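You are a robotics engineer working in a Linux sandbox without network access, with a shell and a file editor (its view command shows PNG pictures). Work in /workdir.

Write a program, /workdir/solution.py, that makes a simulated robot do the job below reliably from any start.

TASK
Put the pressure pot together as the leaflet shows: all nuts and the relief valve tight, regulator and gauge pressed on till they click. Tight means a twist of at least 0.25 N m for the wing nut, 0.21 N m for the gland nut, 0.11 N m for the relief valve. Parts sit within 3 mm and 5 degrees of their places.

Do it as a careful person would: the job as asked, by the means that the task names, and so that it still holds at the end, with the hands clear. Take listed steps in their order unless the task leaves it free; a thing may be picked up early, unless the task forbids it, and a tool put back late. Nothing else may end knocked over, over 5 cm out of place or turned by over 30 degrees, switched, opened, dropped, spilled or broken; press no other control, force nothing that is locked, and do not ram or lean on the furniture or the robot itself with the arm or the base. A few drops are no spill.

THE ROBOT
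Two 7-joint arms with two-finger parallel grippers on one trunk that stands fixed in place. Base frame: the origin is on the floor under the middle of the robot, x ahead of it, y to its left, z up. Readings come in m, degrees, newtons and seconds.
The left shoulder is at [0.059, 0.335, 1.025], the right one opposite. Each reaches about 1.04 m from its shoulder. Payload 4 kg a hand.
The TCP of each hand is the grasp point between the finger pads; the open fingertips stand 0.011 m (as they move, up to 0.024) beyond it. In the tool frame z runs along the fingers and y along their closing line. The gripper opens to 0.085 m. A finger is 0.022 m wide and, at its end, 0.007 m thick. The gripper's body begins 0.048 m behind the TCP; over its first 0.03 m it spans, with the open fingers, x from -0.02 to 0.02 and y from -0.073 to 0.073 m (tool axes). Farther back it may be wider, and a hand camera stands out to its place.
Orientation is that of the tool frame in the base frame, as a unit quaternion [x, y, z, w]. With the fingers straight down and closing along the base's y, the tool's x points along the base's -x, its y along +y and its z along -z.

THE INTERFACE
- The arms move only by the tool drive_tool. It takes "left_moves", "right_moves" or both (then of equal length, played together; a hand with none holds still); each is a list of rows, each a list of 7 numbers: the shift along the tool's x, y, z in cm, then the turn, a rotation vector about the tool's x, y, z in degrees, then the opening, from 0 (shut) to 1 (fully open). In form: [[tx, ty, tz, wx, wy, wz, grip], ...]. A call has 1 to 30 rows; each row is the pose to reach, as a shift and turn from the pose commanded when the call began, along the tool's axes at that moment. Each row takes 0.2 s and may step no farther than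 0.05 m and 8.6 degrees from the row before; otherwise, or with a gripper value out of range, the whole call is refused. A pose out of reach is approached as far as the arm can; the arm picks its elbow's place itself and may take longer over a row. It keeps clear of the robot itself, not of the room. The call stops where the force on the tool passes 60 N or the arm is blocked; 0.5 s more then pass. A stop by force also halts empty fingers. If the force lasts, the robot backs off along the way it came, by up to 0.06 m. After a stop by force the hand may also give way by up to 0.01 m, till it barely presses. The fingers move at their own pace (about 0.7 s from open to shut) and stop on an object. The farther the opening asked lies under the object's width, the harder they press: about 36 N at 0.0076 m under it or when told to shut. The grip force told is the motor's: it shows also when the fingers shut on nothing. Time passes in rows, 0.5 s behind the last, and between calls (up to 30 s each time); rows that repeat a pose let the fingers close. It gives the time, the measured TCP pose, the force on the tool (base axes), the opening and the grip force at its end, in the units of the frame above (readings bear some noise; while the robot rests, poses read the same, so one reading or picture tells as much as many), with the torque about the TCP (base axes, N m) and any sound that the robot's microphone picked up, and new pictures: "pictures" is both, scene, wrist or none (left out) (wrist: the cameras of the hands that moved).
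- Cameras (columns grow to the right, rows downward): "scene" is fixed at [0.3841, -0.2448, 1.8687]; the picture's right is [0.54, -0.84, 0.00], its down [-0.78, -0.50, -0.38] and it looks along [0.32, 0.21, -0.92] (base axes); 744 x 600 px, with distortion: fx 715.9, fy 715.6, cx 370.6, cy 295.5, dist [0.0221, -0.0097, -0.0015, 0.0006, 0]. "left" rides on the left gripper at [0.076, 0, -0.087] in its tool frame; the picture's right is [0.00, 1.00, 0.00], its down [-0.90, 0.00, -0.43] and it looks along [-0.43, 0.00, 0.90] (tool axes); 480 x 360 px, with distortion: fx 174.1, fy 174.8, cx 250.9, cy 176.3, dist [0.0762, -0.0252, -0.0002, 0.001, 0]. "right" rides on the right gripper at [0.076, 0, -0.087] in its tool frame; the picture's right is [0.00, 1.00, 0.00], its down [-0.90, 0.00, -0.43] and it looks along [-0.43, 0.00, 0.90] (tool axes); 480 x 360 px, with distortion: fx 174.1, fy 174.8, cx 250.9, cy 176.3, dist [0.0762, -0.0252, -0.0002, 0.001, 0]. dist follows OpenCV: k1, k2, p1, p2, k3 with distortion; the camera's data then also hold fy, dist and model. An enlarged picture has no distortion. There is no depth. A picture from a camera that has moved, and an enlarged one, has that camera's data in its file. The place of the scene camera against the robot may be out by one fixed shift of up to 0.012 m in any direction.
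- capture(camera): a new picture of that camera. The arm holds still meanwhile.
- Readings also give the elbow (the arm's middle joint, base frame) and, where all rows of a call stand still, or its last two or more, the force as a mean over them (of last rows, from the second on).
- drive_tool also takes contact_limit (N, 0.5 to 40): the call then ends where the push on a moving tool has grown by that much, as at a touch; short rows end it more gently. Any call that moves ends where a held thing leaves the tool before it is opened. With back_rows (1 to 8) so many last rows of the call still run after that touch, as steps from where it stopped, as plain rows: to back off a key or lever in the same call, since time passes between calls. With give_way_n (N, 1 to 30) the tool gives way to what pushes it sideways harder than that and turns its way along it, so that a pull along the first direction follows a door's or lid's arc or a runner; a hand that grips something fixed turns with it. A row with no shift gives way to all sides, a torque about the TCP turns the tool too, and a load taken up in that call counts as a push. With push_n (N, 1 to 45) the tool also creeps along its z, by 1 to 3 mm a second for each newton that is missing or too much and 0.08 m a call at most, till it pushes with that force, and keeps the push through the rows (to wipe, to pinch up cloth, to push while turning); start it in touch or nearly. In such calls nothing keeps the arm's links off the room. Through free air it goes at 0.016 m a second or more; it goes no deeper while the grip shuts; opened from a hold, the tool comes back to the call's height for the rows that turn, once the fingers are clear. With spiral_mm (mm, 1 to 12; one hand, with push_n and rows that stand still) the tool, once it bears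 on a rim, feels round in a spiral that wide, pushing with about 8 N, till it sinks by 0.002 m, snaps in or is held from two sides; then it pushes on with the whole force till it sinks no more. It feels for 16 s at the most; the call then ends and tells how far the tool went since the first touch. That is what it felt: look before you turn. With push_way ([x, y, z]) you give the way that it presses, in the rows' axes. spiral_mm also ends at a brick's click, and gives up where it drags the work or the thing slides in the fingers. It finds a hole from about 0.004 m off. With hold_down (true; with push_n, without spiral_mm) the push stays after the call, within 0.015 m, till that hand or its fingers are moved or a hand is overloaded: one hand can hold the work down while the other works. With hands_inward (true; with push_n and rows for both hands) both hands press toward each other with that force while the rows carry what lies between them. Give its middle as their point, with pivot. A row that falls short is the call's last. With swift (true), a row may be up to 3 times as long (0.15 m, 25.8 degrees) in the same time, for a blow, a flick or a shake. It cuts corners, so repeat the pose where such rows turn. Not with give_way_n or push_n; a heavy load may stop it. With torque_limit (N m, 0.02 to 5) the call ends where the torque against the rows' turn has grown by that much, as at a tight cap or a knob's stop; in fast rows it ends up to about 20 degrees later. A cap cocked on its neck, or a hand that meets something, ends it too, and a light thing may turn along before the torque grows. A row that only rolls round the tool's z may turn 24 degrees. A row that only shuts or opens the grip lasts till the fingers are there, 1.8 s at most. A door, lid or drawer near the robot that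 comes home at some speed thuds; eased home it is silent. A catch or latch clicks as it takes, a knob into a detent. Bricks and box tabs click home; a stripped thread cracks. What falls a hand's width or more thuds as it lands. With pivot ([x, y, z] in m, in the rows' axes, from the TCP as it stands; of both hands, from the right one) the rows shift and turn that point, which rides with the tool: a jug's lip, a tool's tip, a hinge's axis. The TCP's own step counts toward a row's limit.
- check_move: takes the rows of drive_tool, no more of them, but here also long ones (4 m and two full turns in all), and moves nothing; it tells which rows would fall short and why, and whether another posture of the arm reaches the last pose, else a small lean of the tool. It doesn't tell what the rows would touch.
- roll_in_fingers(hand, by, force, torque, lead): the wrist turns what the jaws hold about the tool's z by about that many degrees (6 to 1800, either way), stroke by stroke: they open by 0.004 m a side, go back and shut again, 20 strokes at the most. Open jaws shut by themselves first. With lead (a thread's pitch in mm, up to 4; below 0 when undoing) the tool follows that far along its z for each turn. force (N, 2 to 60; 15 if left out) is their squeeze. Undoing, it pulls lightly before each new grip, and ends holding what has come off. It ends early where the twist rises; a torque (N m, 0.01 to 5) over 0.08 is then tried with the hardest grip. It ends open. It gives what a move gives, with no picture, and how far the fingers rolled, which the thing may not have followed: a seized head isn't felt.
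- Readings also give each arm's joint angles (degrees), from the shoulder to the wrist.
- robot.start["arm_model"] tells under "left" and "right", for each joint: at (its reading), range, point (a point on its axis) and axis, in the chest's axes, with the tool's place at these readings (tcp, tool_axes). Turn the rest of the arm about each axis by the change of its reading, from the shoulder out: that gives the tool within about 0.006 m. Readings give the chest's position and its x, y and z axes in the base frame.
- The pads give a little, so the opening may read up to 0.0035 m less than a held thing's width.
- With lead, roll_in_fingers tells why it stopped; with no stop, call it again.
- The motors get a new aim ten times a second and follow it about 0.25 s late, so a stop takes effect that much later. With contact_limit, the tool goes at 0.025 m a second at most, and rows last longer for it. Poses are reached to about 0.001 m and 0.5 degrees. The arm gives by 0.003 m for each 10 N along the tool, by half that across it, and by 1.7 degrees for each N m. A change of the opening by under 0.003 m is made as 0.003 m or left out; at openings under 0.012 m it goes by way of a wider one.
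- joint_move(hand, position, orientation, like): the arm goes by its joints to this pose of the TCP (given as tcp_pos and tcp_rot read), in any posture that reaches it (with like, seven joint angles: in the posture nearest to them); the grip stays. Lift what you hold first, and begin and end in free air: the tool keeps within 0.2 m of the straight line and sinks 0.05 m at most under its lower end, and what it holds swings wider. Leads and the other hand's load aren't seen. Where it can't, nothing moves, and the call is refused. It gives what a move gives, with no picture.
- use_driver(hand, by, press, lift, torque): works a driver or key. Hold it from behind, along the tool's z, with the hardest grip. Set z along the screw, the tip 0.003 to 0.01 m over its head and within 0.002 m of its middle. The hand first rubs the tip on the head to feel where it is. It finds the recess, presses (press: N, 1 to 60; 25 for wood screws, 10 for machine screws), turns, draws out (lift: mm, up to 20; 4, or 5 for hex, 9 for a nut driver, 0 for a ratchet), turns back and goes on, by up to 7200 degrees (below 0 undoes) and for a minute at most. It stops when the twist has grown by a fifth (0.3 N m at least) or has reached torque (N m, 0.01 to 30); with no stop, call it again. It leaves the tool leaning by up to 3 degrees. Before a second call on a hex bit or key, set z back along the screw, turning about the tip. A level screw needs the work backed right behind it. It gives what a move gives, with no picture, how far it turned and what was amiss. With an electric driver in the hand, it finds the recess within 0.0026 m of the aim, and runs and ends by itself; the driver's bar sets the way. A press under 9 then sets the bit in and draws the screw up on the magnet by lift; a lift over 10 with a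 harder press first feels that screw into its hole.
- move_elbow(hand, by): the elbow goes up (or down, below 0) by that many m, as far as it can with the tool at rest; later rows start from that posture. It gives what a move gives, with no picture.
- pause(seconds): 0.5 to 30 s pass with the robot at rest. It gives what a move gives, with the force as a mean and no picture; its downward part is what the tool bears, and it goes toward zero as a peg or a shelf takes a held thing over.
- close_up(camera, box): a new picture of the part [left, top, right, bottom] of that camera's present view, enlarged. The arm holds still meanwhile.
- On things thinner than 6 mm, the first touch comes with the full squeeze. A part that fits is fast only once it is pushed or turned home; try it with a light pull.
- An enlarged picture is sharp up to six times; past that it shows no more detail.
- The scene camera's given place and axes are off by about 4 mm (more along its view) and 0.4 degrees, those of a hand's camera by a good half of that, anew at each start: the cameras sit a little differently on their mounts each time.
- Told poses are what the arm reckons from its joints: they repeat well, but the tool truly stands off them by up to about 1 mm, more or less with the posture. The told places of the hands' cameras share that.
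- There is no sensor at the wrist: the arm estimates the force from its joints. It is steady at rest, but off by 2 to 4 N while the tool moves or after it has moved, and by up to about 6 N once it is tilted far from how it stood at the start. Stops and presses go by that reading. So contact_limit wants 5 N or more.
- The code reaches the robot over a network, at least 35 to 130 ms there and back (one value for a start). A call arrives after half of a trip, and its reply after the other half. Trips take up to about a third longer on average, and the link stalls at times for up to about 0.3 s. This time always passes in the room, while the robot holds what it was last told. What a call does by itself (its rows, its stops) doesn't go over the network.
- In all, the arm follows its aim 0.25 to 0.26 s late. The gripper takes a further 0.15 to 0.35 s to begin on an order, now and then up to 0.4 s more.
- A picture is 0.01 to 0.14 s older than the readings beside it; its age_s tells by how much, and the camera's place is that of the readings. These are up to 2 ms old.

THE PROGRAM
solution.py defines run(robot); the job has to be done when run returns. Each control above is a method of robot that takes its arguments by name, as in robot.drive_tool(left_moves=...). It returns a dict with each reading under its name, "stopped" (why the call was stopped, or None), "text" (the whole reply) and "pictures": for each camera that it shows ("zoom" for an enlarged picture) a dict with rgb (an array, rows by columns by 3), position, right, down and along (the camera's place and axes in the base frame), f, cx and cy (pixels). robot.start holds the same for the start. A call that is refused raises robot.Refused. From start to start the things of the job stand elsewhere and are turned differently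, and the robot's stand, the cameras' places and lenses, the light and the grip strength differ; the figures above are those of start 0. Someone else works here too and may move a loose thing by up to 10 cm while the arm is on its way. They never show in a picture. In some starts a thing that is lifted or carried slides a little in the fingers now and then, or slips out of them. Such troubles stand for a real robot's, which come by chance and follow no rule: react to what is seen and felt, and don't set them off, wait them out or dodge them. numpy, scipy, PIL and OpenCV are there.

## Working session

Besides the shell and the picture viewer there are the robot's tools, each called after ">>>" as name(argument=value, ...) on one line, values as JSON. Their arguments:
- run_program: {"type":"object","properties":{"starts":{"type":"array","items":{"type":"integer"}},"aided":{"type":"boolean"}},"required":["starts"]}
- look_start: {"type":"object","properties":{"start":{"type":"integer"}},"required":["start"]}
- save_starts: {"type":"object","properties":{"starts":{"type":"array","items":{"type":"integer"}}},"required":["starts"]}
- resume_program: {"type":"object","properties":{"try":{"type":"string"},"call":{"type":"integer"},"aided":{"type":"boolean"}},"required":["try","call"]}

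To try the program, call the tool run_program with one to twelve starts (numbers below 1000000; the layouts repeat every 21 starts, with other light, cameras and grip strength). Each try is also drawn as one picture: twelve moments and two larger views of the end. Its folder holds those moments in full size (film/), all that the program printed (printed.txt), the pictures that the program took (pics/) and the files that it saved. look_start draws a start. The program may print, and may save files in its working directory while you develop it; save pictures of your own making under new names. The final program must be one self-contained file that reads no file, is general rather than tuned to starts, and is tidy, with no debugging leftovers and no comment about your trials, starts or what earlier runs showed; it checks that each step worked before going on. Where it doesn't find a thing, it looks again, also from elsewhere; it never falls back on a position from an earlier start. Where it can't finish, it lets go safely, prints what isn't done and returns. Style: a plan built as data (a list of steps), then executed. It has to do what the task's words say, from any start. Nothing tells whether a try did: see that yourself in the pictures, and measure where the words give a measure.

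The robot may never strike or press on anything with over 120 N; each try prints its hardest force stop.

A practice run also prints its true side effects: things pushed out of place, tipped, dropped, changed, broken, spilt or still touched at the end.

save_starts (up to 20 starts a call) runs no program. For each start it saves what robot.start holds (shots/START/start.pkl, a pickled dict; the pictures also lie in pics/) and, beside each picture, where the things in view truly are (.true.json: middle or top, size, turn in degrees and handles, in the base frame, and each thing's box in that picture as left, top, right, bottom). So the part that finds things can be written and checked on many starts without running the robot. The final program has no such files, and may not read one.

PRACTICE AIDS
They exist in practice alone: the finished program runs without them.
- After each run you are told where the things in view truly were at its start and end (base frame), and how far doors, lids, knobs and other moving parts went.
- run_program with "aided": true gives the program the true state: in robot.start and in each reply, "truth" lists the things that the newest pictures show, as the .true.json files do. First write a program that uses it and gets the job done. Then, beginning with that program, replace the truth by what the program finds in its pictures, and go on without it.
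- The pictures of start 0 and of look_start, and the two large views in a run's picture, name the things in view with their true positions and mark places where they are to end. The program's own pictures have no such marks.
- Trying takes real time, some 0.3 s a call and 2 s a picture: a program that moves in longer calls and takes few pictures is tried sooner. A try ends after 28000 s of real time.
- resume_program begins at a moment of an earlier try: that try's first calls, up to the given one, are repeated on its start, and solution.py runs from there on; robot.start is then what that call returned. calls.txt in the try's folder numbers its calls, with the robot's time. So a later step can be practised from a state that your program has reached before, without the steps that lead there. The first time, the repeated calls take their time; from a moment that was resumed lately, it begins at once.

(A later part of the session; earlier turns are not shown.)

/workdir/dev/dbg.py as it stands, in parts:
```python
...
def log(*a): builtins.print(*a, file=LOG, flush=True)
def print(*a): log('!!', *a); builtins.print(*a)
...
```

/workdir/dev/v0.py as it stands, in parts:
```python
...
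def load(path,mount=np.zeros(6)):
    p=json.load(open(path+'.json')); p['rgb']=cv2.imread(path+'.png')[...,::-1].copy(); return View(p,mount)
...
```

```bash
cd /workdir && grep -n "DROP\|!!\|made out\|cands\|^> \|GATE" runs/049_start204/log.txt | head -70; echo; L=$(grep -n "doesn't go on" runs/049_start204/log.txt | head -1 | cut -d: -f1); sed -n "$((L-110)),$((L))p" runs/049_start204/log.txt | cut -c1-190
```

```text
1:> search
17:> draw_pot
36:> calibrate right
44:> calibrate left
55:> pick liner
71:> line_up right liner 
72:> carry right 
83:DROP liner aside (553.6 -12.5 866.8) yaw 54.6 tilt 0.1
90:GATE liner off
93:!! trouble: the liner slipped out of the fingers
94:> recover
95:> search
97:  cands liner 0.30 (438 -86 804) t92; liner 0.25 (535 -138 805) t88; liner 0.20 (437 79 805) t92; liner 0.20 (533 101 807) t88;
98:> examine liner 
103:  made out liner q0.32 (391.3 -87.0 806.9) yaw 176.4 tilt 93.6 TRUE+142.3+94.2+67.0 t36
105:> examine liner 
111:  made out liner q0.31 (574.6 -152.3 817.3) yaw -9.7 tilt 93.7 TRUE+53.8+158.6+56.8 t36
113:> examine liner 
119:  made out liner q0.35 (391.0 77.5 804.5) yaw -173.9 tilt 92.7 TRUE+142.6-72.9+68.8 t36
124:  cands liner 0.65x (580 6 870) t36; liner 0.14 (560 -3 902) t0; liner 0.14 (560 -3 902) t0; liner 0.13 (564 -10 909) t88;
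125:> examine liner 
131:  made out liner q0.68 (566.2 -17.7 832.6) yaw 61.4 tilt 35.8 TRUE-0.3+0.3-0.1 t36
133:> pick liner
134:> pick_fallen liner
142:!! trouble: the fingers didn't close on the liner
143:> recover
144:> search
148:  cands liner 0.34 (439 -90 802) t92; liner 0.26 (534 -140 806) t88; liner 0.20 (533 99 807) t88; liner 0.17x (549 -70 806) t89;
149:> examine liner 
156:  made out liner q0.33 (578.5 83.2 806.9) yaw 4.0 tilt 90.3 TRUE+49.9-75.6+64.3 t34
158:> examine liner 
164:  made out liner q0.32 (392.1 -88.2 806.6) yaw -174.6 tilt 94.1 TRUE+141.5+95.5+67.8 t34
168:  cands liner 0.68x (580 6 870) t34; liner 0.15 (560 -3 902) t0; liner 0.15 (560 -3 902) t0; liner 0.13 (570 10 906) t88;
169:> examine liner 
175:  made out liner q0.71 (568.0 -16.8 831.4) yaw 60.2 tilt 33.7 TRUE-0.4+0.1+0.1 t34
177:> pick liner
178:> pick_fallen liner
185:!! trouble: the fingers didn't close on the liner
186:> recover
187:> search
191:  cands liner 0.29 (539 -143 802) t92; liner 0.22x (534 -74 806) t88; liner 0.19 (533 108 806) t88; liner 0.08x (630 11 791) t0;
194:  cands liner 0.72x (580 5 867) t28; liner 0.16 (563 -13 908) t94; liner 0.15 (560 -3 902) t0; liner 0.15 (569 10 906) t88;
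195:> examine liner 
201:  made out liner q0.74 (569.7 -14.0 825.3) yaw 59.8 tilt 27.6 TRUE+0.4-0.1-0.4 t28
203:> pick liner
204:> pick_fallen liner
211:> put_back left
268:!! trouble: the liner doesn't go on
269:> recover
270:> put_back left
327:!! trouble: the liner doesn't go on
328:> recover
329:> put_back left
386:!! trouble: the liner doesn't go on
387:> recover
388:> put_back left
445:!! trouble: the liner doesn't go on
446:> recover
447:> put_back left
504:!! trouble: the liner doesn't go on
505:> recover
506:> put_back left
563:!! trouble: the liner doesn't go on
564:> recover
565:> put_back left
622:!! trouble: the liner doesn't go on
623:> recover
624:> put_back left
681:!! trouble: the liner doesn't go on
682:> recover

> examine liner 
  #164 t343 l n13  (429.2 500.2 1020.4) yaw179.8 ln0.2 F -0 -0 -0 Mz -0.15 gap85.2/0 q-34,16,94,22 
  #165 t346 r n13  (439.1 -88.8 928.9) yaw-147.4 ln0.2 F 2 -1 1 Mz -0.07 gap85.2/0 q16,28,95,-11 
  #168 t351 r n14  (438.4 -89.9 928.9) yaw122.8 ln0.1 F 2 2 1 Mz -0.02 gap85.2/0 q30,26,96,-91 
  #171 t357 r n21  (438.6 -89.8 928.8) yaw-80.6 ln0.3 F 1 1 1 Mz -0.10 gap85.2/0 q5,32,95,46 
  #172 t358 r n5  (439.1 -89.7 928.2) yaw-57.2 ln0.3 F 2 1 0 Mz 0.05 gap85.2/0 q2,34,95,66 
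  made out liner q0.32 (392.1 -88.2 806.6) yaw -174.6 tilt 94.1 TRUE+141.5+95.5+67.8 t34
  fit26 make_out liner (392.1 -88.2 806.6) yaw -174.6 tilt 94.1 q0.32 d+0.0+0.0+0.0 TRUE+188.9+94.2-19.6 y-0 t34
  #175 t368 r n21  (504.4 -2.0 1030.8) yaw180.0 ln25.4 F 1 -0 -1 Mz -0.07 gap85.2/0 q37,23,87,-62 
  fit27 lodgings liner (567.0 -16.6 831.0) yaw 60.1 tilt 33.8 q0.68 d+1.2+2.0-2.2 TRUE+14.0+22.6-44.0 y-0 t34
  cands liner 0.68x (580 6 870) t34; liner 0.15 (560 -3 902) t0; liner 0.15 (560 -3 902) t0; liner 0.13 (570 10 906) t88;
> examine liner 
  #179 t384 r n15  (429.9 -500.2 1020.8) yaw179.8 ln0.3 F 2 3 1 Mz 0.08 gap85.2/0 q-22,15,94,26 
  #180 t387 l n15  (580.5 5.5 996.6) yaw147.8 ln0.3 F -0 -1 0 Mz -0.24 gap85.2/0 q24,48,46,-8 
  #183 t392 l n14  (580.5 6.5 997.2) yaw57.8 ln0.1 F -0 0 0 Mz -0.02 gap85.2/0 q18,50,46,76 
  #186 t398 l n21  (580.5 5.8 997.2) yaw-145.6 ln0.0 F 0 0 -0 Mz -0.15 gap85.2/0 q28,46,47,-70 
  #187 t400 l n5  (580.7 5.9 997.1) yaw-122.1 ln0.0 F -1 0 0 Mz -0.19 gap85.2/0 q29,46,47,-92 
  made out liner q0.71 (568.0 -16.8 831.4) yaw 60.2 tilt 33.7 TRUE-0.4+0.1+0.1 t34
  fit28 make_out liner (568.0 -16.8 831.4) yaw 60.2 tilt 33.7 q0.71 d+0.0+0.0+0.0 TRUE+13.0+22.8-44.4 y-0 t34
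> pick liner
> pick_fallen liner
  #190 t410 l n2  (541.4 56.6 991.4) yaw-120.5 ln3.4 F 0 0 -0 Mz -0.07 gap26.8/0 q24,36,66,-90 
  #191 t411 l n2  (541.8 56.5 951.5) yaw-120.5 ln3.4 F -1 1 1 Mz -0.20 gap26.8/0 q24,38,70,-89 
  #192 t412 l n1  (541.6 55.3 936.9) yaw-120.5 ln3.4 F -1 1 1 Mz 0.02 gap26.8/0 q24,39,72,-89 
  #193 t413 l n1 con=7 (540.5 54.1 916.6) yaw-120.5 ln3.4 F -1 -0 1 Mz -0.07 gap26.8/0 q24,40,74,-90 
  #194 t415 l n1  (540.9 55.1 916.8) yaw-120.3 ln3.8 F 0 -1 1 Mz -0.07 gap6.0/32 q24,39,74,-89 
  #195 t416 l n1  (540.4 54.6 916.9) yaw-120.3 ln3.8 F -1 -0 1 Mz -0.22 gap26.8/0 q24,39,74,-89 
!! trouble: the fingers didn't close on the liner
> recover
> search
  #196 t417 l n2  (540.1 54.6 992.2) yaw-120.3 ln3.6 F -0 1 -0 Mz -0.17 gap26.8/0 q24,36,66,-90 
  #197 t421 l n14  (430.1 500.6 1020.0) yaw-179.9 ln0.1 F 0 -0 -0 Mz -0.21 gap26.8/0 q-32,16,93,22 
  #198 t424 r n13  (469.2 -16.1 1008.2) yaw-180.0 ln25.7 F 1 -1 0 Mz -0.14 gap85.2/0 q36,20,96,-69 
  cands liner 0.29 (539 -143 802) t92; liner 0.22x (534 -74 806) t88; liner 0.19 (533 108 806) t88; liner 0.08x (630 11 791) t0;
  #201 t434 r n1  (503.8 -1.9 1030.8) yaw-180.0 ln25.5 F 0 0 0 Mz -0.05 gap85.2/0 q35,23,87,-64 
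  fit29 lodgings liner (569.1 -13.8 824.7) yaw 59.7 tilt 27.6 q0.72 d+0.0-0.7-0.4 TRUE+11.9+18.8-35.7 y-0 t28
  cands liner 0.72x (580 5 867) t28; liner 0.16 (563 -13 908) t94; liner 0.15 (560 -3 902) t0; liner 0.15 (569 10 906) t88;
> examine liner 
  #205 t451 r n15  (429.3 -500.8 1020.2) yaw-179.8 ln0.4 F 2 2 0 Mz 0.02 gap85.2/0 q-25,15,94,26 
  #206 t455 l n15  (579.2 5.4 993.5) yaw147.7 ln0.2 F -1 1 -0 Mz -0.16 gap85.2/0 q24,47,48,-7 
  #209 t460 l n14  (579.5 5.1 993.9) yaw57.5 ln0.1 F -0 0 0 Mz -0.21 gap85.2/0 q18,50,47,77 
  #212 t466 l n21  (579.7 4.9 994.8) yaw-145.7 ln0.1 F -1 1 0 Mz -0.08 gap85.2/0 q29,46,48,-69 
  #213 t467 l n5  (580.2 5.1 993.9) yaw-122.2 ln0.2 F -1 0 0 Mz -0.27 gap85.2/0 q31,45,48,-91 
  made out liner q0.74 (569.7 -14.0 825.3) yaw 59.8 tilt 27.6 TRUE+0.4-0.1-0.4 t28
  fit30 make_out liner (569.7 -14.0 825.3) yaw 59.8 tilt 27.6 q0.74 d+0.0+0.0+0.0 TRUE+11.3+19.0-36.3 y-0 t28
> pick liner
> pick_fallen liner
  #216 t480 l n11  (578.0 92.3 985.9) yaw-159.7 ln27.3 F -0 -1 1 Mz -0.15 gap26.8/0 q1,46,58,-37 
  #217 t481 l n2  (577.1 92.8 926.8) yaw-159.6 ln27.4 F -2 1 -0 Mz 0.01 gap26.8/0 q0,49,64,-34 
  #218 t482 l n1  (574.1 86.7 913.6) yaw-159.7 ln27.4 F -1 1 1 Mz -0.01 gap26.8/0 q1,49,65,-34 
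  #219 t483 l n1 con=7 (569.0 78.6 895.8) yaw-159.7 ln27.4 F -0 0 2 Mz 0.01 gap26.8/0 q2,50,68,-34 
  #220 t485 l n1  (569.8 78.1 897.4) yaw-159.3 ln27.7 F 1 -1 4 Mz 0.15 gap5.2/31 q1,50,68,-34 
  #221 t486 l n2  (569.3 78.9 910.1) yaw-159.6 ln27.3 F -1 0 -0 Mz 0.03 gap4.8/30 q2,49,66,-35 
> put_back left
  #222 t487 l n5  (569.7 78.6 994.5) yaw-159.6 ln27.3 F -1 2 -1 Mz -0.15 gap4.8/30 q3,45,58,-38 
  #223 t490 l n11  (632.3 -50.1 993.7) yaw-141.1 ln13.2 F -1 2 -1 Mz -0.15 gap4.8/30 q27,68,2,-72 left hand out of reach, approached as far as the arm can: row 6 (row 6: joint 4 at its end (
  #224 t491 l n7  (634.0 -54.4 988.0) yaw-140.1 ln12.8 F -1 0 -1 Mz -0.03 gap4.8/31 q28,68,2,-73 left hand out of reach, approached as far as the arm can: row 1 (row 1: joint 4 at its end (1
  #225 t492 l n11  (635.3 -58.3 982.8) yaw-139.3 ln12.1 F -1 1 -1 Mz 0.06 gap4.8/30 q28,68,2,-74 left hand out of reach, approached as far as the arm can: row 2 (row 2: joint 4 at its end (1
  #226 t493 l n11  (636.5 -63.1 977.8) yaw-138.8 ln11.7 F -0 1 -1 Mz -0.03 gap4.8/30 q29,69,2,-74 left hand out of reach, approached as far as the arm can: row 2 (row 2: joint 4 at its end (
  #227 t495 l n8 con=7 (638.1 -67.6 969.1) yaw-137.9 ln11.4 F -1 0 -1 Mz -0.14 gap4.8/30 q29,69,3,-75 left hand out of reach, approached as far as the arm can: row 2 (row 2: joint 4 at its e
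  #228 t496 l n1  (638.1 -67.5 969.5) yaw-137.9 ln11.4 F -1 0 -2 Mz -0.14 gap4.8/30 q29,69,3,-75 
  #229 t497 l n1  (637.3 -67.1 976.5) yaw-137.7 ln11.4 F -1 1 -1 Mz -0.12 gap4.8/30 q29,69,1,-76 
  tries 0.46 0.26 0.46
  fit31 check_load liner (668.7 -128.4 882.4) yaw 81.9 tilt 11.3 q0.46 d-1.9+1.2-0.1 TRUE+2.3+9.4-13.4 y-0 t10
  #232 t499 l n10  (637.2 -67.8 975.4) yaw-137.7 ln11.3 F -1 0 0 Mz -0.02 gap4.8/30 q30,69,1,-76 left hand out of reach, approached as far as the arm can: row 1 (row 1: joint 4 at its end (1
  #233 t500 l n11  (638.4 -71.1 970.7) yaw-137.1 ln11.0 F -0 0 -0 Mz -0.07 gap4.8/31 q30,69,3,-76 left hand out of reach, approached as far as the arm can: row 2 (row 2: joint 4 at its end (
  #234 t501 l n8 con=7 (640.5 -75.9 963.4) yaw-136.1 ln10.3 F -2 1 0 Mz -0.19 gap4.8/30 q30,70,2,-78 left hand out of reach, approached as far as the arm can: row 2 (row 2: joint 4 at its en
  #235 t502 l n1  (640.2 -75.5 962.7) yaw-136.1 ln10.3 F -1 0 0 Mz -0.28 gap4.8/30 q30,69,5,-77 
  #236 t503 l n1  (638.7 -75.7 970.5) yaw-136.1 ln10.3 F -1 1 0 Mz -0.07 gap4.8/30 q31,70,1,-78 
  tries 0.45
  fit32 check_load liner (673.2 -134.7 876.2) yaw 83.4 tilt 10.2 q0.45 d-0.1+0.0-0.0 TRUE+1.8+8.7-12.2 y-0 t9
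  #239 t505 l n10  (638.8 -75.6 970.7) yaw-136.1 ln10.3 F -1 1 0 Mz -0.05 gap4.8/30 q30,70,1,-78 left hand out of reach, approached as far as the arm can: row 1 (row 1: joint 4 at its end (1
  #240 t506 l n10  (640.6 -79.4 965.2) yaw-135.7 ln9.8 F -2 0 0 Mz -0.06 gap4.8/31 q31,70,2,-78 left hand out of reach, approached as far as the arm can: row 2 (row 2: joint 4 at its end (1 
  #241 t507 l n7 con=7 (642.3 -83.9 955.3) yaw-134.8 ln9.5 F -2 1 -1 Mz -0.10 gap4.8/30 q31,70,2,-79 left hand out of reach, approached as far as the arm can: row 2 (row 2: joint 4 at its en
  #242 t508 l n1  (642.3 -83.6 955.2) yaw-134.8 ln9.6 F -2 1 -1 Mz -0.13 gap4.8/30 q31,69,5,-79 
  #243 t509 l n1  (641.6 -83.2 962.6) yaw-134.7 ln9.6 F -0 1 -1 Mz -0.29 gap4.8/30 q31,70,1,-79 
  tries 0.46
  fit33 check_load liner (678.6 -140.4 868.1) yaw 84.6 tilt 9.5 q0.46 d-0.1-0.0+0.0 TRUE+1.4+8.4-11.1 y-0 t8
  #246 t511 l n9  (641.1 -84.2 962.2) yaw-134.8 ln9.6 F -0 1 -1 Mz -0.33 gap4.8/31 q32,70,1,-79 left hand out of reach, approached as far as the arm can: row 1 (row 1: joint 4 at its end (1 
  #247 t512 l n10  (642.1 -86.9 958.1) yaw-134.3 ln9.4 F -1 1 -2 Mz -0.27 gap4.8/31 q32,70,4,-80 left hand out of reach, approached as far as the arm can: row 2 (row 2: joint 4 at its end (1
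  #248 t514 l n7 con=7 (644.4 -90.7 948.4) yaw-133.3 ln8.8 F -2 1 -1 Mz -0.02 gap4.8/30 q32,71,2,-81 left hand out of reach, approached as far as the arm can: row 2 (row 2: joint 4 at its en
  #249 t515 l n1  (644.1 -90.9 948.8) yaw-133.3 ln8.8 F -2 1 -1 Mz -0.10 gap4.8/31 q32,71,2,-81 
  #250 t516 l n1  (643.2 -90.5 956.7) yaw-133.3 ln9.0 F -1 1 -1 Mz -0.29 gap4.8/30 q32,71,1,-81 
  tries 0.47
  fit34 check_load liner (683.0 -145.7 861.6) yaw 85.9 tilt 8.8 q0.47 d-0.0-0.1+0.0 TRUE+0.0+7.7-10.6 y-0 t7
  #253 t518 l n9  (643.2 -91.0 955.8) yaw-133.3 ln9.0 F -2 1 -1 Mz -0.25 gap4.8/30 q32,71,1,-81 left hand out of reach, approached as far as the arm can: row 1 (row 1: joint 4 at its end (1 
  #254 t519 l n9  (644.2 -94.3 950.5) yaw-132.5 ln8.8 F -1 1 0 Mz -0.15 gap4.8/30 q33,69,5,-82 left hand out of reach, approached as far as the arm can: row 2 (row 2: joint 4 at its end (1 i
  #255 t520 l n7 con=7 (646.2 -98.7 942.3) yaw-132.0 ln8.1 F -1 0 -0 Mz -0.09 gap4.8/30 q33,71,2,-83 left hand out of reach, approached as far as the arm can: row 2 (row 2: joint 4 at its en
  #256 t521 l n1  (645.7 -98.7 941.5) yaw-132.0 ln8.1 F -1 0 -0 Mz -0.02 gap4.8/30 q33,70,4,-83 
  #257 t522 l n1  (644.9 -97.5 949.7) yaw-132.0 ln8.6 F -1 0 -1 Mz -0.12 gap4.8/31 q33,70,4,-83 
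  tries 0.46
  fit35 check_load liner (687.8 -151.4 854.9) yaw 87.4 tilt 8.4 q0.46 d-0.1+0.0-0.0 TRUE-0.8+7.4-10.9 y-0 t7
  #260 t524 l n8  (644.8 -98.7 949.0) yaw-132.0 ln8.6 F -1 0 -0 Mz -0.10 gap4.8/30 q33,70,4,-83 left hand out of reach, approached as far as the arm can: row 1 (row 1: joint 4 at its end (1 
  #261 t525 l n9  (646.5 -100.3 944.3) yaw-131.4 ln8.2 F -1 0 0 Mz 0.00 gap4.8/30 q34,71,2,-83 left hand out of reach, approached as far as the arm can: row 2 (row 2: joint 4 at its end (1 i
  #262 t526 l n6 con=7 (647.3 -103.1 939.8) yaw-131.1 ln8.1 F -1 1 -1 Mz 0.10 gap4.8/30 q34,71,2,-84 left hand out of reach, approached as far as the arm can: row 1 (row 1: joint 4 at its en
  #263 t527 l n1  (646.8 -102.4 938.2) yaw-131.1 ln8.0 F -1 -0 -1 Mz 0.03 gap4.8/30 q34,70,6,-84 
  #264 t528 l n1  (646.3 -102.3 946.0) yaw-131.0 ln8.0 F -1 -1 -0 Mz -0.11 gap4.8/30 q34,71,2,-84 
  tries 0.45
  fit36 check_load liner (691.4 -154.5 852.0) yaw 88.3 tilt 7.8 q0.45 d-0.1-0.0-0.0 TRUE-1.4+7.5-11.0 y-0 t6
  #267 t530 l n8  (646.4 -102.3 946.2) yaw-131.0 ln8.0 F -1 -1 -0 Mz -0.11 gap4.8/30 q34,71,2,-84 left hand out of reach, approached as far as the arm can: row 1 (row 1: joint 4 at its end (
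  #268 t532 l n8  (647.4 -105.4 941.4) yaw-130.6 ln7.9 F -2 -0 -0 Mz -0.08 gap4.8/30 q34,71,2,-85 left hand out of reach, approached as far as the arm can: row 2 (row 2: joint 4 at its end (
  #269 t532 l n6 con=7 (648.4 -107.4 936.2) yaw-130.1 ln7.9 F -1 0 -1 Mz -0.18 gap4.8/30 q34,72,2,-85 left hand out of reach, approached as far as the arm can: row 1 (row 1: joint 4 at its e
  #270 t533 l n1  (647.9 -107.2 935.5) yaw-130.1 ln7.9 F -1 0 -1 Mz -0.18 gap4.8/30 q34,71,4,-85 
  #271 t534 l n1  (647.1 -106.9 943.1) yaw-130.1 ln8.0 F -1 -1 -2 Mz -0.42 gap4.8/30 q34,72,1,-85 
  tries 0.47
  fit37 check_load liner (693.9 -158.0 849.5) yaw 89.1 tilt 7.7 q0.47 d-0.0-0.0-0.0 TRUE-1.9+7.0-10.5 y-0 t6
  #274 t537 l n8  (647.9 -107.2 942.8) yaw-130.1 ln8.1 F -1 0 -1 Mz -0.35 gap4.8/31 q34,72,1,-85 left hand out of reach, approached as far as the arm can: row 1 (row 1: joint 4 at its end (1
  #275 t538 l n8  (649.1 -109.7 938.1) yaw-129.7 ln8.0 F -1 1 -1 Mz -0.28 gap4.8/31 q35,71,4,-86 left hand out of reach, approached as far as the arm can: row 2 (row 2: joint 4 at its end (1
  #276 t539 l n6 con=7 (649.2 -111.5 933.6) yaw-129.7 ln7.9 F -0 0 -0 Mz -0.11 gap4.8/31 q35,72,2,-86 left hand out of reach, approached as far as the arm can: row 1 (row 1: joint 4 at its e
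  #277 t540 l n1  (649.6 -111.2 933.4) yaw-129.7 ln8.0 F -1 0 -1 Mz -0.13 gap4.8/30 q35,71,4,-85 
!! trouble: the liner doesn't go on
```

```bash
cd /workdir && for s in 206 211 208 210 205; do echo "== $s"; grep -n "DROP\|!!\|made out\|^> p\|^> draw\|GATE" runs/049_start$s/log.txt | cut -c1-150 | head -26; grep -c "out of reach" runs/049_start$s/log.txt; done; sed -n '/^def grasp_on/,/def deck/p' src/60_bench.py; cat src/50_plan.py
```

```text
== 206
17:> draw_pot
56:> pick liner
62:!! trouble: the liner isn't where it was
72:  made out liner q0.94 (787.6 -218.5 740.4) yaw 0.0 tilt 0.0 TRUE+0.4-0.5-0.9 t0
74:> pick liner
100:DROP liner aside (547.4 -12.3 866.6) yaw 35.8 tilt 0.3
107:GATE liner off
110:!! trouble: the liner slipped out of the fingers
120:  made out liner q0.30 (392.8 -136.1 807.3) yaw -176.1 tilt 94.9 TRUE+136.9+139.4+63.8 t26
128:  made out liner q0.36 (387.5 93.3 807.5) yaw -10.2 tilt 88.3 TRUE+142.0-91.4+58.1 t26
136:  made out liner q0.36 (585.2 -141.0 797.7) yaw -168.9 tilt 84.2 TRUE+39.0+143.0+64.5 t26
147:  made out liner q0.71 (560.2 -10.1 823.8) yaw 34.8 tilt 25.6 TRUE+0.2+0.0+0.4 t26
149:> pick liner
150:> pick_fallen liner
157:> put_back left
214:!! trouble: the liner doesn't go on
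216:> put_back left
273:!! trouble: the liner doesn't go on
275:> put_back left
331:!! trouble: the liner doesn't go on
333:> put_back left
389:!! trouble: the liner doesn't go on
391:> put_back left
447:!! trouble: the liner doesn't go on
449:> put_back left
505:!! trouble: the liner doesn't go on
206
== 211
17:> draw_pot
55:> pick liner
83:DROP liner aside (550.9 -26.3 866.8) yaw -1.4 tilt 0.2
90:GATE liner off
93:!! trouble: the liner slipped out of the fingers
103:  made out liner q0.34 (391.7 -107.4 808.8) yaw -174.5 tilt 93.4 TRUE+145.9+87.8+63.1 t31
111:  made out liner q0.45 (387.4 66.1 809.1) yaw 1.5 tilt 89.2 TRUE+150.1-87.2+59.2 t31
113:> pick liner
114:> pick_fallen liner
121:!! trouble: the fingers didn't close on the liner
132:  made out liner q0.33 (381.5 190.9 779.3) yaw 0.2 tilt 87.8 TRUE+156.0-211.9+87.9 t31
139:  made out liner q0.36 (385.0 127.3 821.3) yaw -10.0 tilt 88.0 TRUE+152.5-148.4+46.1 t31
146:  made out liner q0.29 (391.5 61.2 804.8) yaw 169.0 tilt 89.8 TRUE+240.0-91.5+64.1 t31
157:  made out liner q0.70 (560.4 -19.7 829.0) yaw 0.7 tilt 31.3 TRUE-0.1-0.4-0.6 t31
159:> pick liner
160:> pick_fallen liner
168:> put_back left
225:!! trouble: the liner doesn't go on
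227:> put_back left
284:!! trouble: the liner doesn't go on
286:> put_back left
343:!! trouble: the liner doesn't go on
345:> put_back left
402:!! trouble: the liner doesn't go on
404:> put_back left
461:!! trouble: the liner doesn't go on
287
== 208
18:> draw_pot
57:> pick liner
85:DROP liner aside (551.8 -9.6 867.1) yaw 79.7 tilt 0.2
92:GATE liner off
95:!! trouble: the liner slipped out of the fingers
106:  made out liner q0.41 (582.4 104.4 796.3) yaw 179.1 tilt 83.8 TRUE+48.8-100.5+68.6 t36
114:  made out liner q0.31 (386.2 -78.2 812.7) yaw -0.5 tilt 89.6 TRUE+150.3+82.1+57.0 t36
122:  made out liner q0.37 (387.2 72.2 808.9) yaw 174.2 tilt 90.8 TRUE+149.3-67.0+61.8 t36
134:  made out liner q0.69 (560.1 -10.8 832.3) yaw 29.3 tilt 36.2 TRUE-0.1+0.2-0.6 t36
136:> pick liner
137:> pick_fallen liner
144:> put_back left
1
== 210
17:> draw_pot
56:> pick liner
87:DROP liner aside (558.2 -10.5 867.5) yaw 65.3 tilt 0.0
94:GATE liner off
97:!! trouble: the liner slipped out of the fingers
107:  made out liner q0.31 (392.4 -81.3 809.7) yaw 176.7 tilt 93.3 TRUE+149.2+86.8+61.0 t30
115:  made out liner q0.34 (388.7 64.1 798.0) yaw 9.2 tilt 89.1 TRUE+152.8-60.3+69.3 t30
122:  made out liner q0.28 (583.3 104.7 800.0) yaw 179.1 tilt 83.7 TRUE+52.9-100.6+62.8 t30
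135:  made out liner q0.65 (568.9 -9.4 827.3) yaw 36.0 tilt 30.3 TRUE-0.1+0.6-0.3 t30
137:> pick liner
138:> pick_fallen liner
146:> put_back left
162:!! trouble: the liner isn't where it was
172:  made out liner q0.95 (771.8 -274.5 740.3) yaw 0.0 tilt 0.0 TRUE+0.2+0.5-0.8 t0
174:> pick liner
1
== 205
18:> draw_pot
58:> pick liner
86:DROP liner aside (550.0 -12.2 867.2) yaw 53.8 tilt 0.0
93:GATE liner off
96:!! trouble: the liner slipped out of the fingers
107:  made out liner q0.33 (387.9 87.4 804.4) yaw -9.5 tilt 88.5 TRUE+143.6-84.4+60.3 t25
115:  made out liner q0.31 (385.3 -117.1 795.5) yaw -176.4 tilt 90.4 TRUE+146.2+121.5+70.8 t25
123:  made out liner q0.35 (586.8 107.7 808.3) yaw 178.7 tilt 84.7 TRUE+39.5-104.8+53.2 t25
136:  made out liner q0.74 (562.5 -9.7 823.6) yaw 35.0 tilt 25.2 TRUE-0.1+1.1-0.5 t25
138:> pick liner
139:> pick_fallen liner
147:> put_back left
2
def grasp_on(grip, yaw, lean, side=1, aside=0):
    """The tool's pose in the frame of a part that it grips."""
    R = tool_axes(yaw, lean)
    depth = 7.0 if lean else 2.0                     # of the pad's point that comes to lie on the part's axis
    height = grip.tips + 11 * np.sin(np.radians(abs(lean))) + depth * np.cos(np.radians(lean))
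    pad = UP * height + R[:, 1] * side * grip.wall + toward(yaw) * aside
    return Pose(pad * MM - R[:, 2] * (tip_length(grip.width * MM) - depth * MM), R)


def headroom(tool, over=0.022):
    """How far the hand's body keeps above what stands that far `over` the bench; below 0 if it slants too much."""
    points = hand_points(FULL)
    return min(tool(points[points[:, 2] < -0.045])[:, 2].min() - BENCH - over, (tool.tilt - 123) * MM)


def righted(load, now):
    """The most upright axes with which a hand can leave its load, now at that pose, on the bench."""
    steady = STEADY.get(load.part.kind, 0)
    for tilt in sorted({0, steady / 2, steady, *(90,) * (now.tilt > 110)}):
        R = turn((0, 1, 0), tilt) @ turn(UP, -heading(load.pose.R[2]))
        if headroom(load.part.resting(UP * BENCH, R) @ load.pose.inverse(), 0.006) > 0:
            return R
    return now.R


def shunned(tool, failed):
    """What it counts against a tool's pose that its fingers closed the same way in grasps that failed."""
    return 25 * sum(int(abs(along) > 0.85) + int(along > 0.85) for along in (R[:, 1] @ tool.R[:, 1] for R in failed))


class Bench:
    """Where the things are, and where the hands have room among them."""

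    def __init__(self):
        self.pot = Part("pot")
        self.parts = [Part(step.kind) for step in PLAN]
        self.stands = np.zeros((0, 5))               # what holds the tube and the washers
        self.boards = np.zeros((0, 5))               # what the other parts wait on
        self.rims = np.zeros((0, 5))                 # of those boards, going by the parts on them

    def note_homes(self):
        """Notes where the parts stand at first, and from that where the things are that they stand on."""
        for part in self.parts:
            part.home = part.pose
        washers, nuts, (tube,), (gauge,) = (
            np.array([part.home.p * [1, 1, 0] for part in self.parts if part.kind == kind])
            for kind in ("washer", "wing nut", "tube", "gauge"))
        middle = np.vstack([washers, nuts]).mean(0)
        along, across, _ = np.linalg.svd(np.vstack([washers, nuts]) - middle)[2]
        bars = [[*(washer + across * off * MM)[:2], 0.0055, 0, BENCH + 0.016]
                for washer in washers for off in range(-12, 13, 6)]
        self.stands = np.array([[*tube[:2], 0.035, 0, BENCH + 0.045], *bars])
        self.boards = np.array([[*part.home.p[:2], part.shape.radius + 0.035, 0, BENCH + 0.022]
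                                for part in self.parts if part.levels[0] > BENCH])
        self.rims = np.array(rim_of(middle, along, 0.2, 0.11)
                             + rim_of(tube + unit(gauge - tube) * 0.12, gauge - tube, 0.29, 0.07))

    @property
    def deck(self):

# ---------------------------------------------------------------- the plan

@dataclass(frozen=True)
class Grip:
    """How a part is taken. Lengths are in mm."""
    width: float                 # between the pads
    tips: float                  # the fingertips' height above the part's underside
    waist: float                 # the height at which it is taken when it leans or lies
    room: float = 5              # beside each pad on the way down
    squeeze: float = 99          # how far under its width the fingers are told to go
    wall: float = 0              # the radius of the wall, for a ring or a cup that is taken by it
    yaws: tuple = None           # the tool's headings on the part that suit; any if None
    leans: tuple = (0, 10, 20, 30, 40, 50)
    asides: tuple = (0,)         # how far off the pads' middle it may be held


@dataclass(frozen=True)
class Thread:
    pitch: float                 # mm
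    stroke: float                # degrees
    step: float                  # degrees between two looks, near the end
    swing: float                 # mm: how wide the fingers open to go back
    free: float                  # the turns that it takes at least
    most: float                  # and at most, till it is tight
    winged: bool = False         # once it is tight, wings force the fingers apart; else the fingers slip on it


@dataclass(frozen=True)
class Step:
    """One part to fit. Lengths are in mm in the pot's frame, heights those of the part's underside."""
    kind: str
    way: str                     # the Job method that fits it
    at: tuple                    # where it sits
    mouth: float                 # the height at which it meets what guides it
    short: float = 0             # how far above its seat it is let go, or comes to rest by itself
    keyed: bool = False          # whether it has to face as the pot does
    thread: Thread = None


GRIPS = {
    "liner": Grip(3, 73, 84, room=12, wall=60),
    "gasket": Grip(10.5, -1, 2, room=7, squeeze=6, wall=71),
    "lid": Grip(26, 8, 18),
    "washer": Grip(22, -1.5, 2, squeeze=4, leans=(0, 10, 20), asides=(0, 6, -6)),
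    "wing nut": Grip(17, 3.5, 7, yaws=(90, 270), leans=(0,)),
    "tube": Grip(12, 130, 141, room=7),
    "gland nut": Grip(31, 4, 8, leans=(0,)),
    "valve": Grip(20, 12, 14, leans=(0,)),
    "regulator": Grip(30, 22, 47, yaws=(60, 75, 90, 105, 120, 240, 255, 270, 285, 300)),
    "gauge": Grip(41, 22, 28),
}
ACROSS_WINGS = Grip(37, 8, 13, yaws=(0, 10, 20, 160, 170, 180, 190, 200, 340, 350))      # for a wing nut that lies
WING_THREAD = Thread(pitch=1.25, stroke=180, step=15, swing=46, free=6.0, most=8.2, winged=True)
GLAND_THREAD = Thread(pitch=1.5, stroke=180, step=20, swing=38, free=2.75, most=4.4)
VALVE_THREAD = Thread(pitch=1.5, stroke=90, step=30, swing=26, free=3.75, most=5.3)
SAFE_TWIST = 0.45                # N m: more than any thread needs
SEATED = 3.2 * MM                # a part that is seen no higher than this over its seat is down on it

PLAN = [
    Step("liner", "drop_in", (0, 0, 5), mouth=102, short=25),
    Step("gasket", "lay_round", (0, 0, 100), mouth=104, short=2.8),
    Step("lid", "set_down", (0, 0, LID_SEAT), mouth=125.5, keyed=True),
    *[Step("washer", "drop_in", (*at, 110), mouth=125.5, short=2.5) for at in STUDS],
    *[Step("wing nut", "screw_on", (*at, 113.6), mouth=125.5, short=8.6, thread=WING_THREAD) for at in STUDS],
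    Step("tube", "set_down", (0, 0, 16), mouth=138),
    Step("gland nut", "screw_on", (0, 0, 131), mouth=168, short=4.6, thread=GLAND_THREAD),
    Step("valve", "screw_on", (*VALVE_PORT, 118), mouth=127.5, short=6, thread=VALVE_THREAD),
    Step("gauge", "press_on", (*GAUGE_PORT, 118), mouth=131, short=2, keyed=True),
    Step("regulator", "press_on", (*REGULATOR_PORT, 118), mouth=131, short=2, keyed=True),
]
```

```bash
cd /workdir && python3 - <<'E'
import re,glob,collections
T=collections.defaultdict(list);F=collections.defaultdict(list)
for f in sorted(glob.glob('runs/0[34]*/log.txt')):
    if int(f.split('/')[1][:3])<36: continue
    for l in open(f):
        m=re.match(r'  made out (.*?) q([\d.]+) \(([-\d.]+) ([-\d.]+) ([-\d.]+)\).*tilt ([\d.]+) TRUE([+-][\d.]+)([+-][\d.]+)([+-][\d.]+)',l)
        if m:
            e=sum(float(m[i])**2 for i in (7,8,9))**.5
            (T if e<5 else F)[m[1]].append((float(m[2]),int(float(m[3])),int(float(m[6])),int(e)))
for k in set(T)|set(F):
    print(k,'TRUE n',len(T[k]),'lowest',sorted(T[k])[:6]); print('   FALSE n',len(F[k]),'highest',sorted(F[k])[::-1][:8])
E
sed -n '/^def reach_left/,/^class /p' src/40_hand.py | head -50; grep -n "FRONT" src/*.py; python3 - <<'E'
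import glob,json,numpy as np
xs=[]
for f in glob.glob('/workdir/shots/*/pics/*scene*.true.json')[:3]:
    d=json.load(open(f)); d=d if isinstance(d,list) else d.get('things',d)
    print([t['name'] for t in d]); break
E
```

```text
tube TRUE n 10 lowest [(0.57, 605, 91, 2), (0.58, 608, 87, 4), (0.7, 654, 87, 1), (0.7, 656, 86, 1), (0.71, 663, 88, 1), (0.71, 671, 87, 2)]
   FALSE n 43 highest [(0.48, 786, 88, 587), (0.45, 654, 0, 836), (0.44, 484, 89, 442), (0.43, 484, 90, 515), (0.43, 484, 89, 410), (0.43, 484, 89, 383), (0.42, 484, 89, 217), (0.42, 484, 87, 245)]
gland nut TRUE n 29 lowest [(0.23, 584, 25, 4), (0.23, 587, 42, 4), (0.6, 649, 0, 1), (0.69, 673, 89, 1), (0.7, 679, 89, 0), (0.7, 691, 90, 1)]
   FALSE n 8 highest [(0.63, 549, 0, 8), (0.61, 578, 0, 30), (0.32, 606, 0, 28), (0.26, 619, 93, 279), (0.26, 549, 91, 311), (0.25, 623, 92, 335), (0.2, 483, 73, 282), (0.12, 475, 170, 287)]
liner TRUE n 19 lowest [(0.65, 568, 30, 0), (0.68, 566, 35, 0), (0.69, 560, 36, 0), (0.7, 560, 31, 0), (0.71, 560, 25, 0), (0.71, 568, 33, 0)]
   FALSE n 145 highest [(0.45, 387, 89, 183), (0.41, 582, 83, 131), (0.38, 988, 83, 471), (0.38, 977, 89, 448), (0.38, 574, 94, 142), (0.38, 387, 88, 177), (0.37, 998, 86, 486), (0.37, 589, 87, 124)]
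wing nut TRUE n 78 lowest [(0.53, 572, 91, 0), (0.54, 570, 90, 0), (0.54, 656, 88, 1), (0.55, 785, 90, 1), (0.57, 597, 90, 1), (0.58, 556, 90, 0)]
   FALSE n 76 highest [(0.6, 746, 80, 183), (0.43, 488, 0, 230), (0.42, 960, 44, 329), (0.42, 707, 24, 142), (0.42, 488, 0, 230), (0.41, 698, 132, 117), (0.4, 959, 28, 414), (0.4, 691, 27, 130)]
valve TRUE n 14 lowest [(0.62, 657, 0, 0), (0.63, 589, 0, 1), (0.63, 594, 88, 1), (0.66, 510, 0, 0), (0.66, 581, 0, 0), (0.67, 538, 0, 0)]
   FALSE n 18 highest [(0.32, 492, 65, 878), (0.3, 598, 0, 871), (0.26, 574, 0, 850), (0.24, 543, 94, 825), (0.22, 569, 91, 825), (0.2, 953, 85, 1027), (0.19, 736, 89, 881), (0.19, 578, 95, 960)]
gasket TRUE n 4 lowest [(0.92, 714, 0, 1), (0.95, 694, 7, 0), (0.96, 746, 0, 0), (0.97, 768, 0, 1)]
   FALSE n 0 highest []
lid TRUE n 5 lowest [(0.69, 758, 0, 1), (0.8, 768, 0, 0), (0.88, 773, 0, 1), (0.89, 743, 0, 0), (0.9, 751, 0, 0)]
   FALSE n 0 highest []
regulator TRUE n 0 lowest []
   FALSE n 37 highest [(0.77, 671, 0, 6), (0.75, 689, 0, 6), (0.75, 677, 0, 6), (0.71, 653, 90, 7), (0.71, 653, 90, 6), (0.71, 653, 90, 6), (0.71, 653, 90, 6), (0.7, 720, 0, 6)]
gauge TRUE n 27 lowest [(0.6, 679, 89, 0), (0.64, 701, 90, 0), (0.68, 711, 89, 0), (0.69, 695, 89, 0), (0.7, 729, 63, 1), (0.7, 852, 63, 2)]
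   FALSE n 85 highest [(0.53, 607, 0, 18), (0.52, 607, 0, 18), (0.52, 607, 0, 18), (0.51, 607, 0, 18), (0.49, 608, 0, 18), (0.48, 608, 0, 18), (0.45, 763, 0, 18), (0.45, 763, 0, 18)]
washer TRUE n 67 lowest [(0.43, 644, 22, 1), (0.46, 596, 39, 2), (0.52, 644, 20, 1), (0.54, 642, 23, 0), (0.55, 598, 30, 1), (0.59, 583, 21, 0)]
   FALSE n 8 highest [(0.35, 640, 32, 80), (0.3, 607, 25, 161), (0.22, 647, 56, 81), (0.17, 644, 55, 77), (0.16, 558, 8, 151), (0.13, 554, 9, 188), (0.09, 494, 0, 131), (0.09, 376, 16, 223)]
def reach_left(side, tool):
    """How much farther the arm could stretch at this pose; less where the wrist is bent hard or near the other arm."""
    wrist, shoulder = tool((0, 0, -WRIST)), SHOULDERS[side]
    left = ARM - np.linalg.norm(wrist - shoulder)
    bend = degrees_between(unit(wrist - shoulder), tool.R[:, 2]) - 60 * np.sqrt(max(left, 0))
    return min(left, ARM - left - FOLDED, 5 * (BEND - bend) * MM, np.sign(shoulder[1]) * wrist[1] + 0.26)


def swing_and_twist(R):
    """Splits tool axes into a lean (rotation vector) and the heading before it."""
    axis = np.cross(-UP, R[:, 2])
    swing = unit(axis) * np.arctan2(np.linalg.norm(axis), -R[2, 2])
    return swing, heading(-(Rotation.from_rotvec(-swing).as_matrix() @ R)[:, 0])


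def bearing(side, point):
    return heading(point - SHOULDERS[side])


def spin(side, tool):
    """The wrist's roll, 0 to 360. Its last joint ends near 0, where the camera faces the shoulder."""
    return (swing_and_twist(tool.R)[1] - bearing(side, tool((0, 0, -WRIST)))) % 360


def spin_left(side, tool):
    """How far the wrist could roll on, the shorter way, in degrees."""
    return 152 - abs(spin(side, tool) - 180)


def outline(shape, pose, margin=0.0):
    """Points round a part, for a picture to take in."""
    return pose(np.vstack([AROUND * (r + margin) + [x, y, z] for x, y, r, z0, z1 in shape.solids for z in (z0, z1)]))


class Trouble(Exception):
src/60_bench.py:4:FRONT = 0.495                                        # the bench's edge
src/60_bench.py:207:                 for x in np.arange(FRONT + 0.06, 0.8, 0.015) for y in np.arange(-0.5, 0.5, 0.02)]
src/60_bench.py:254:                options.append((z + 0.1 * distance + 0.3 * max(FRONT + 0.19 - spot[0], 0), via.at_height(z)))
src/60_bench.py:261:        margins = [spot[0] - FRONT - 0.06]
src/60_bench.py:279:                 for x in np.arange(FRONT + 0.06, 0.66, 0.005) for y in np.arange(-0.12, 0.12, 0.004)]
['pressure pot', 'pot liner', 'lid gasket', 'pot lid', 'pick-up tube', 'clamp washer', 'clamp washer', 'clamp washer', 'wing nut', 'wing nut', 'wing nut', 'gland nut', 'relief valve', 'air regulator', 'air gauge', 'fittings block']
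```

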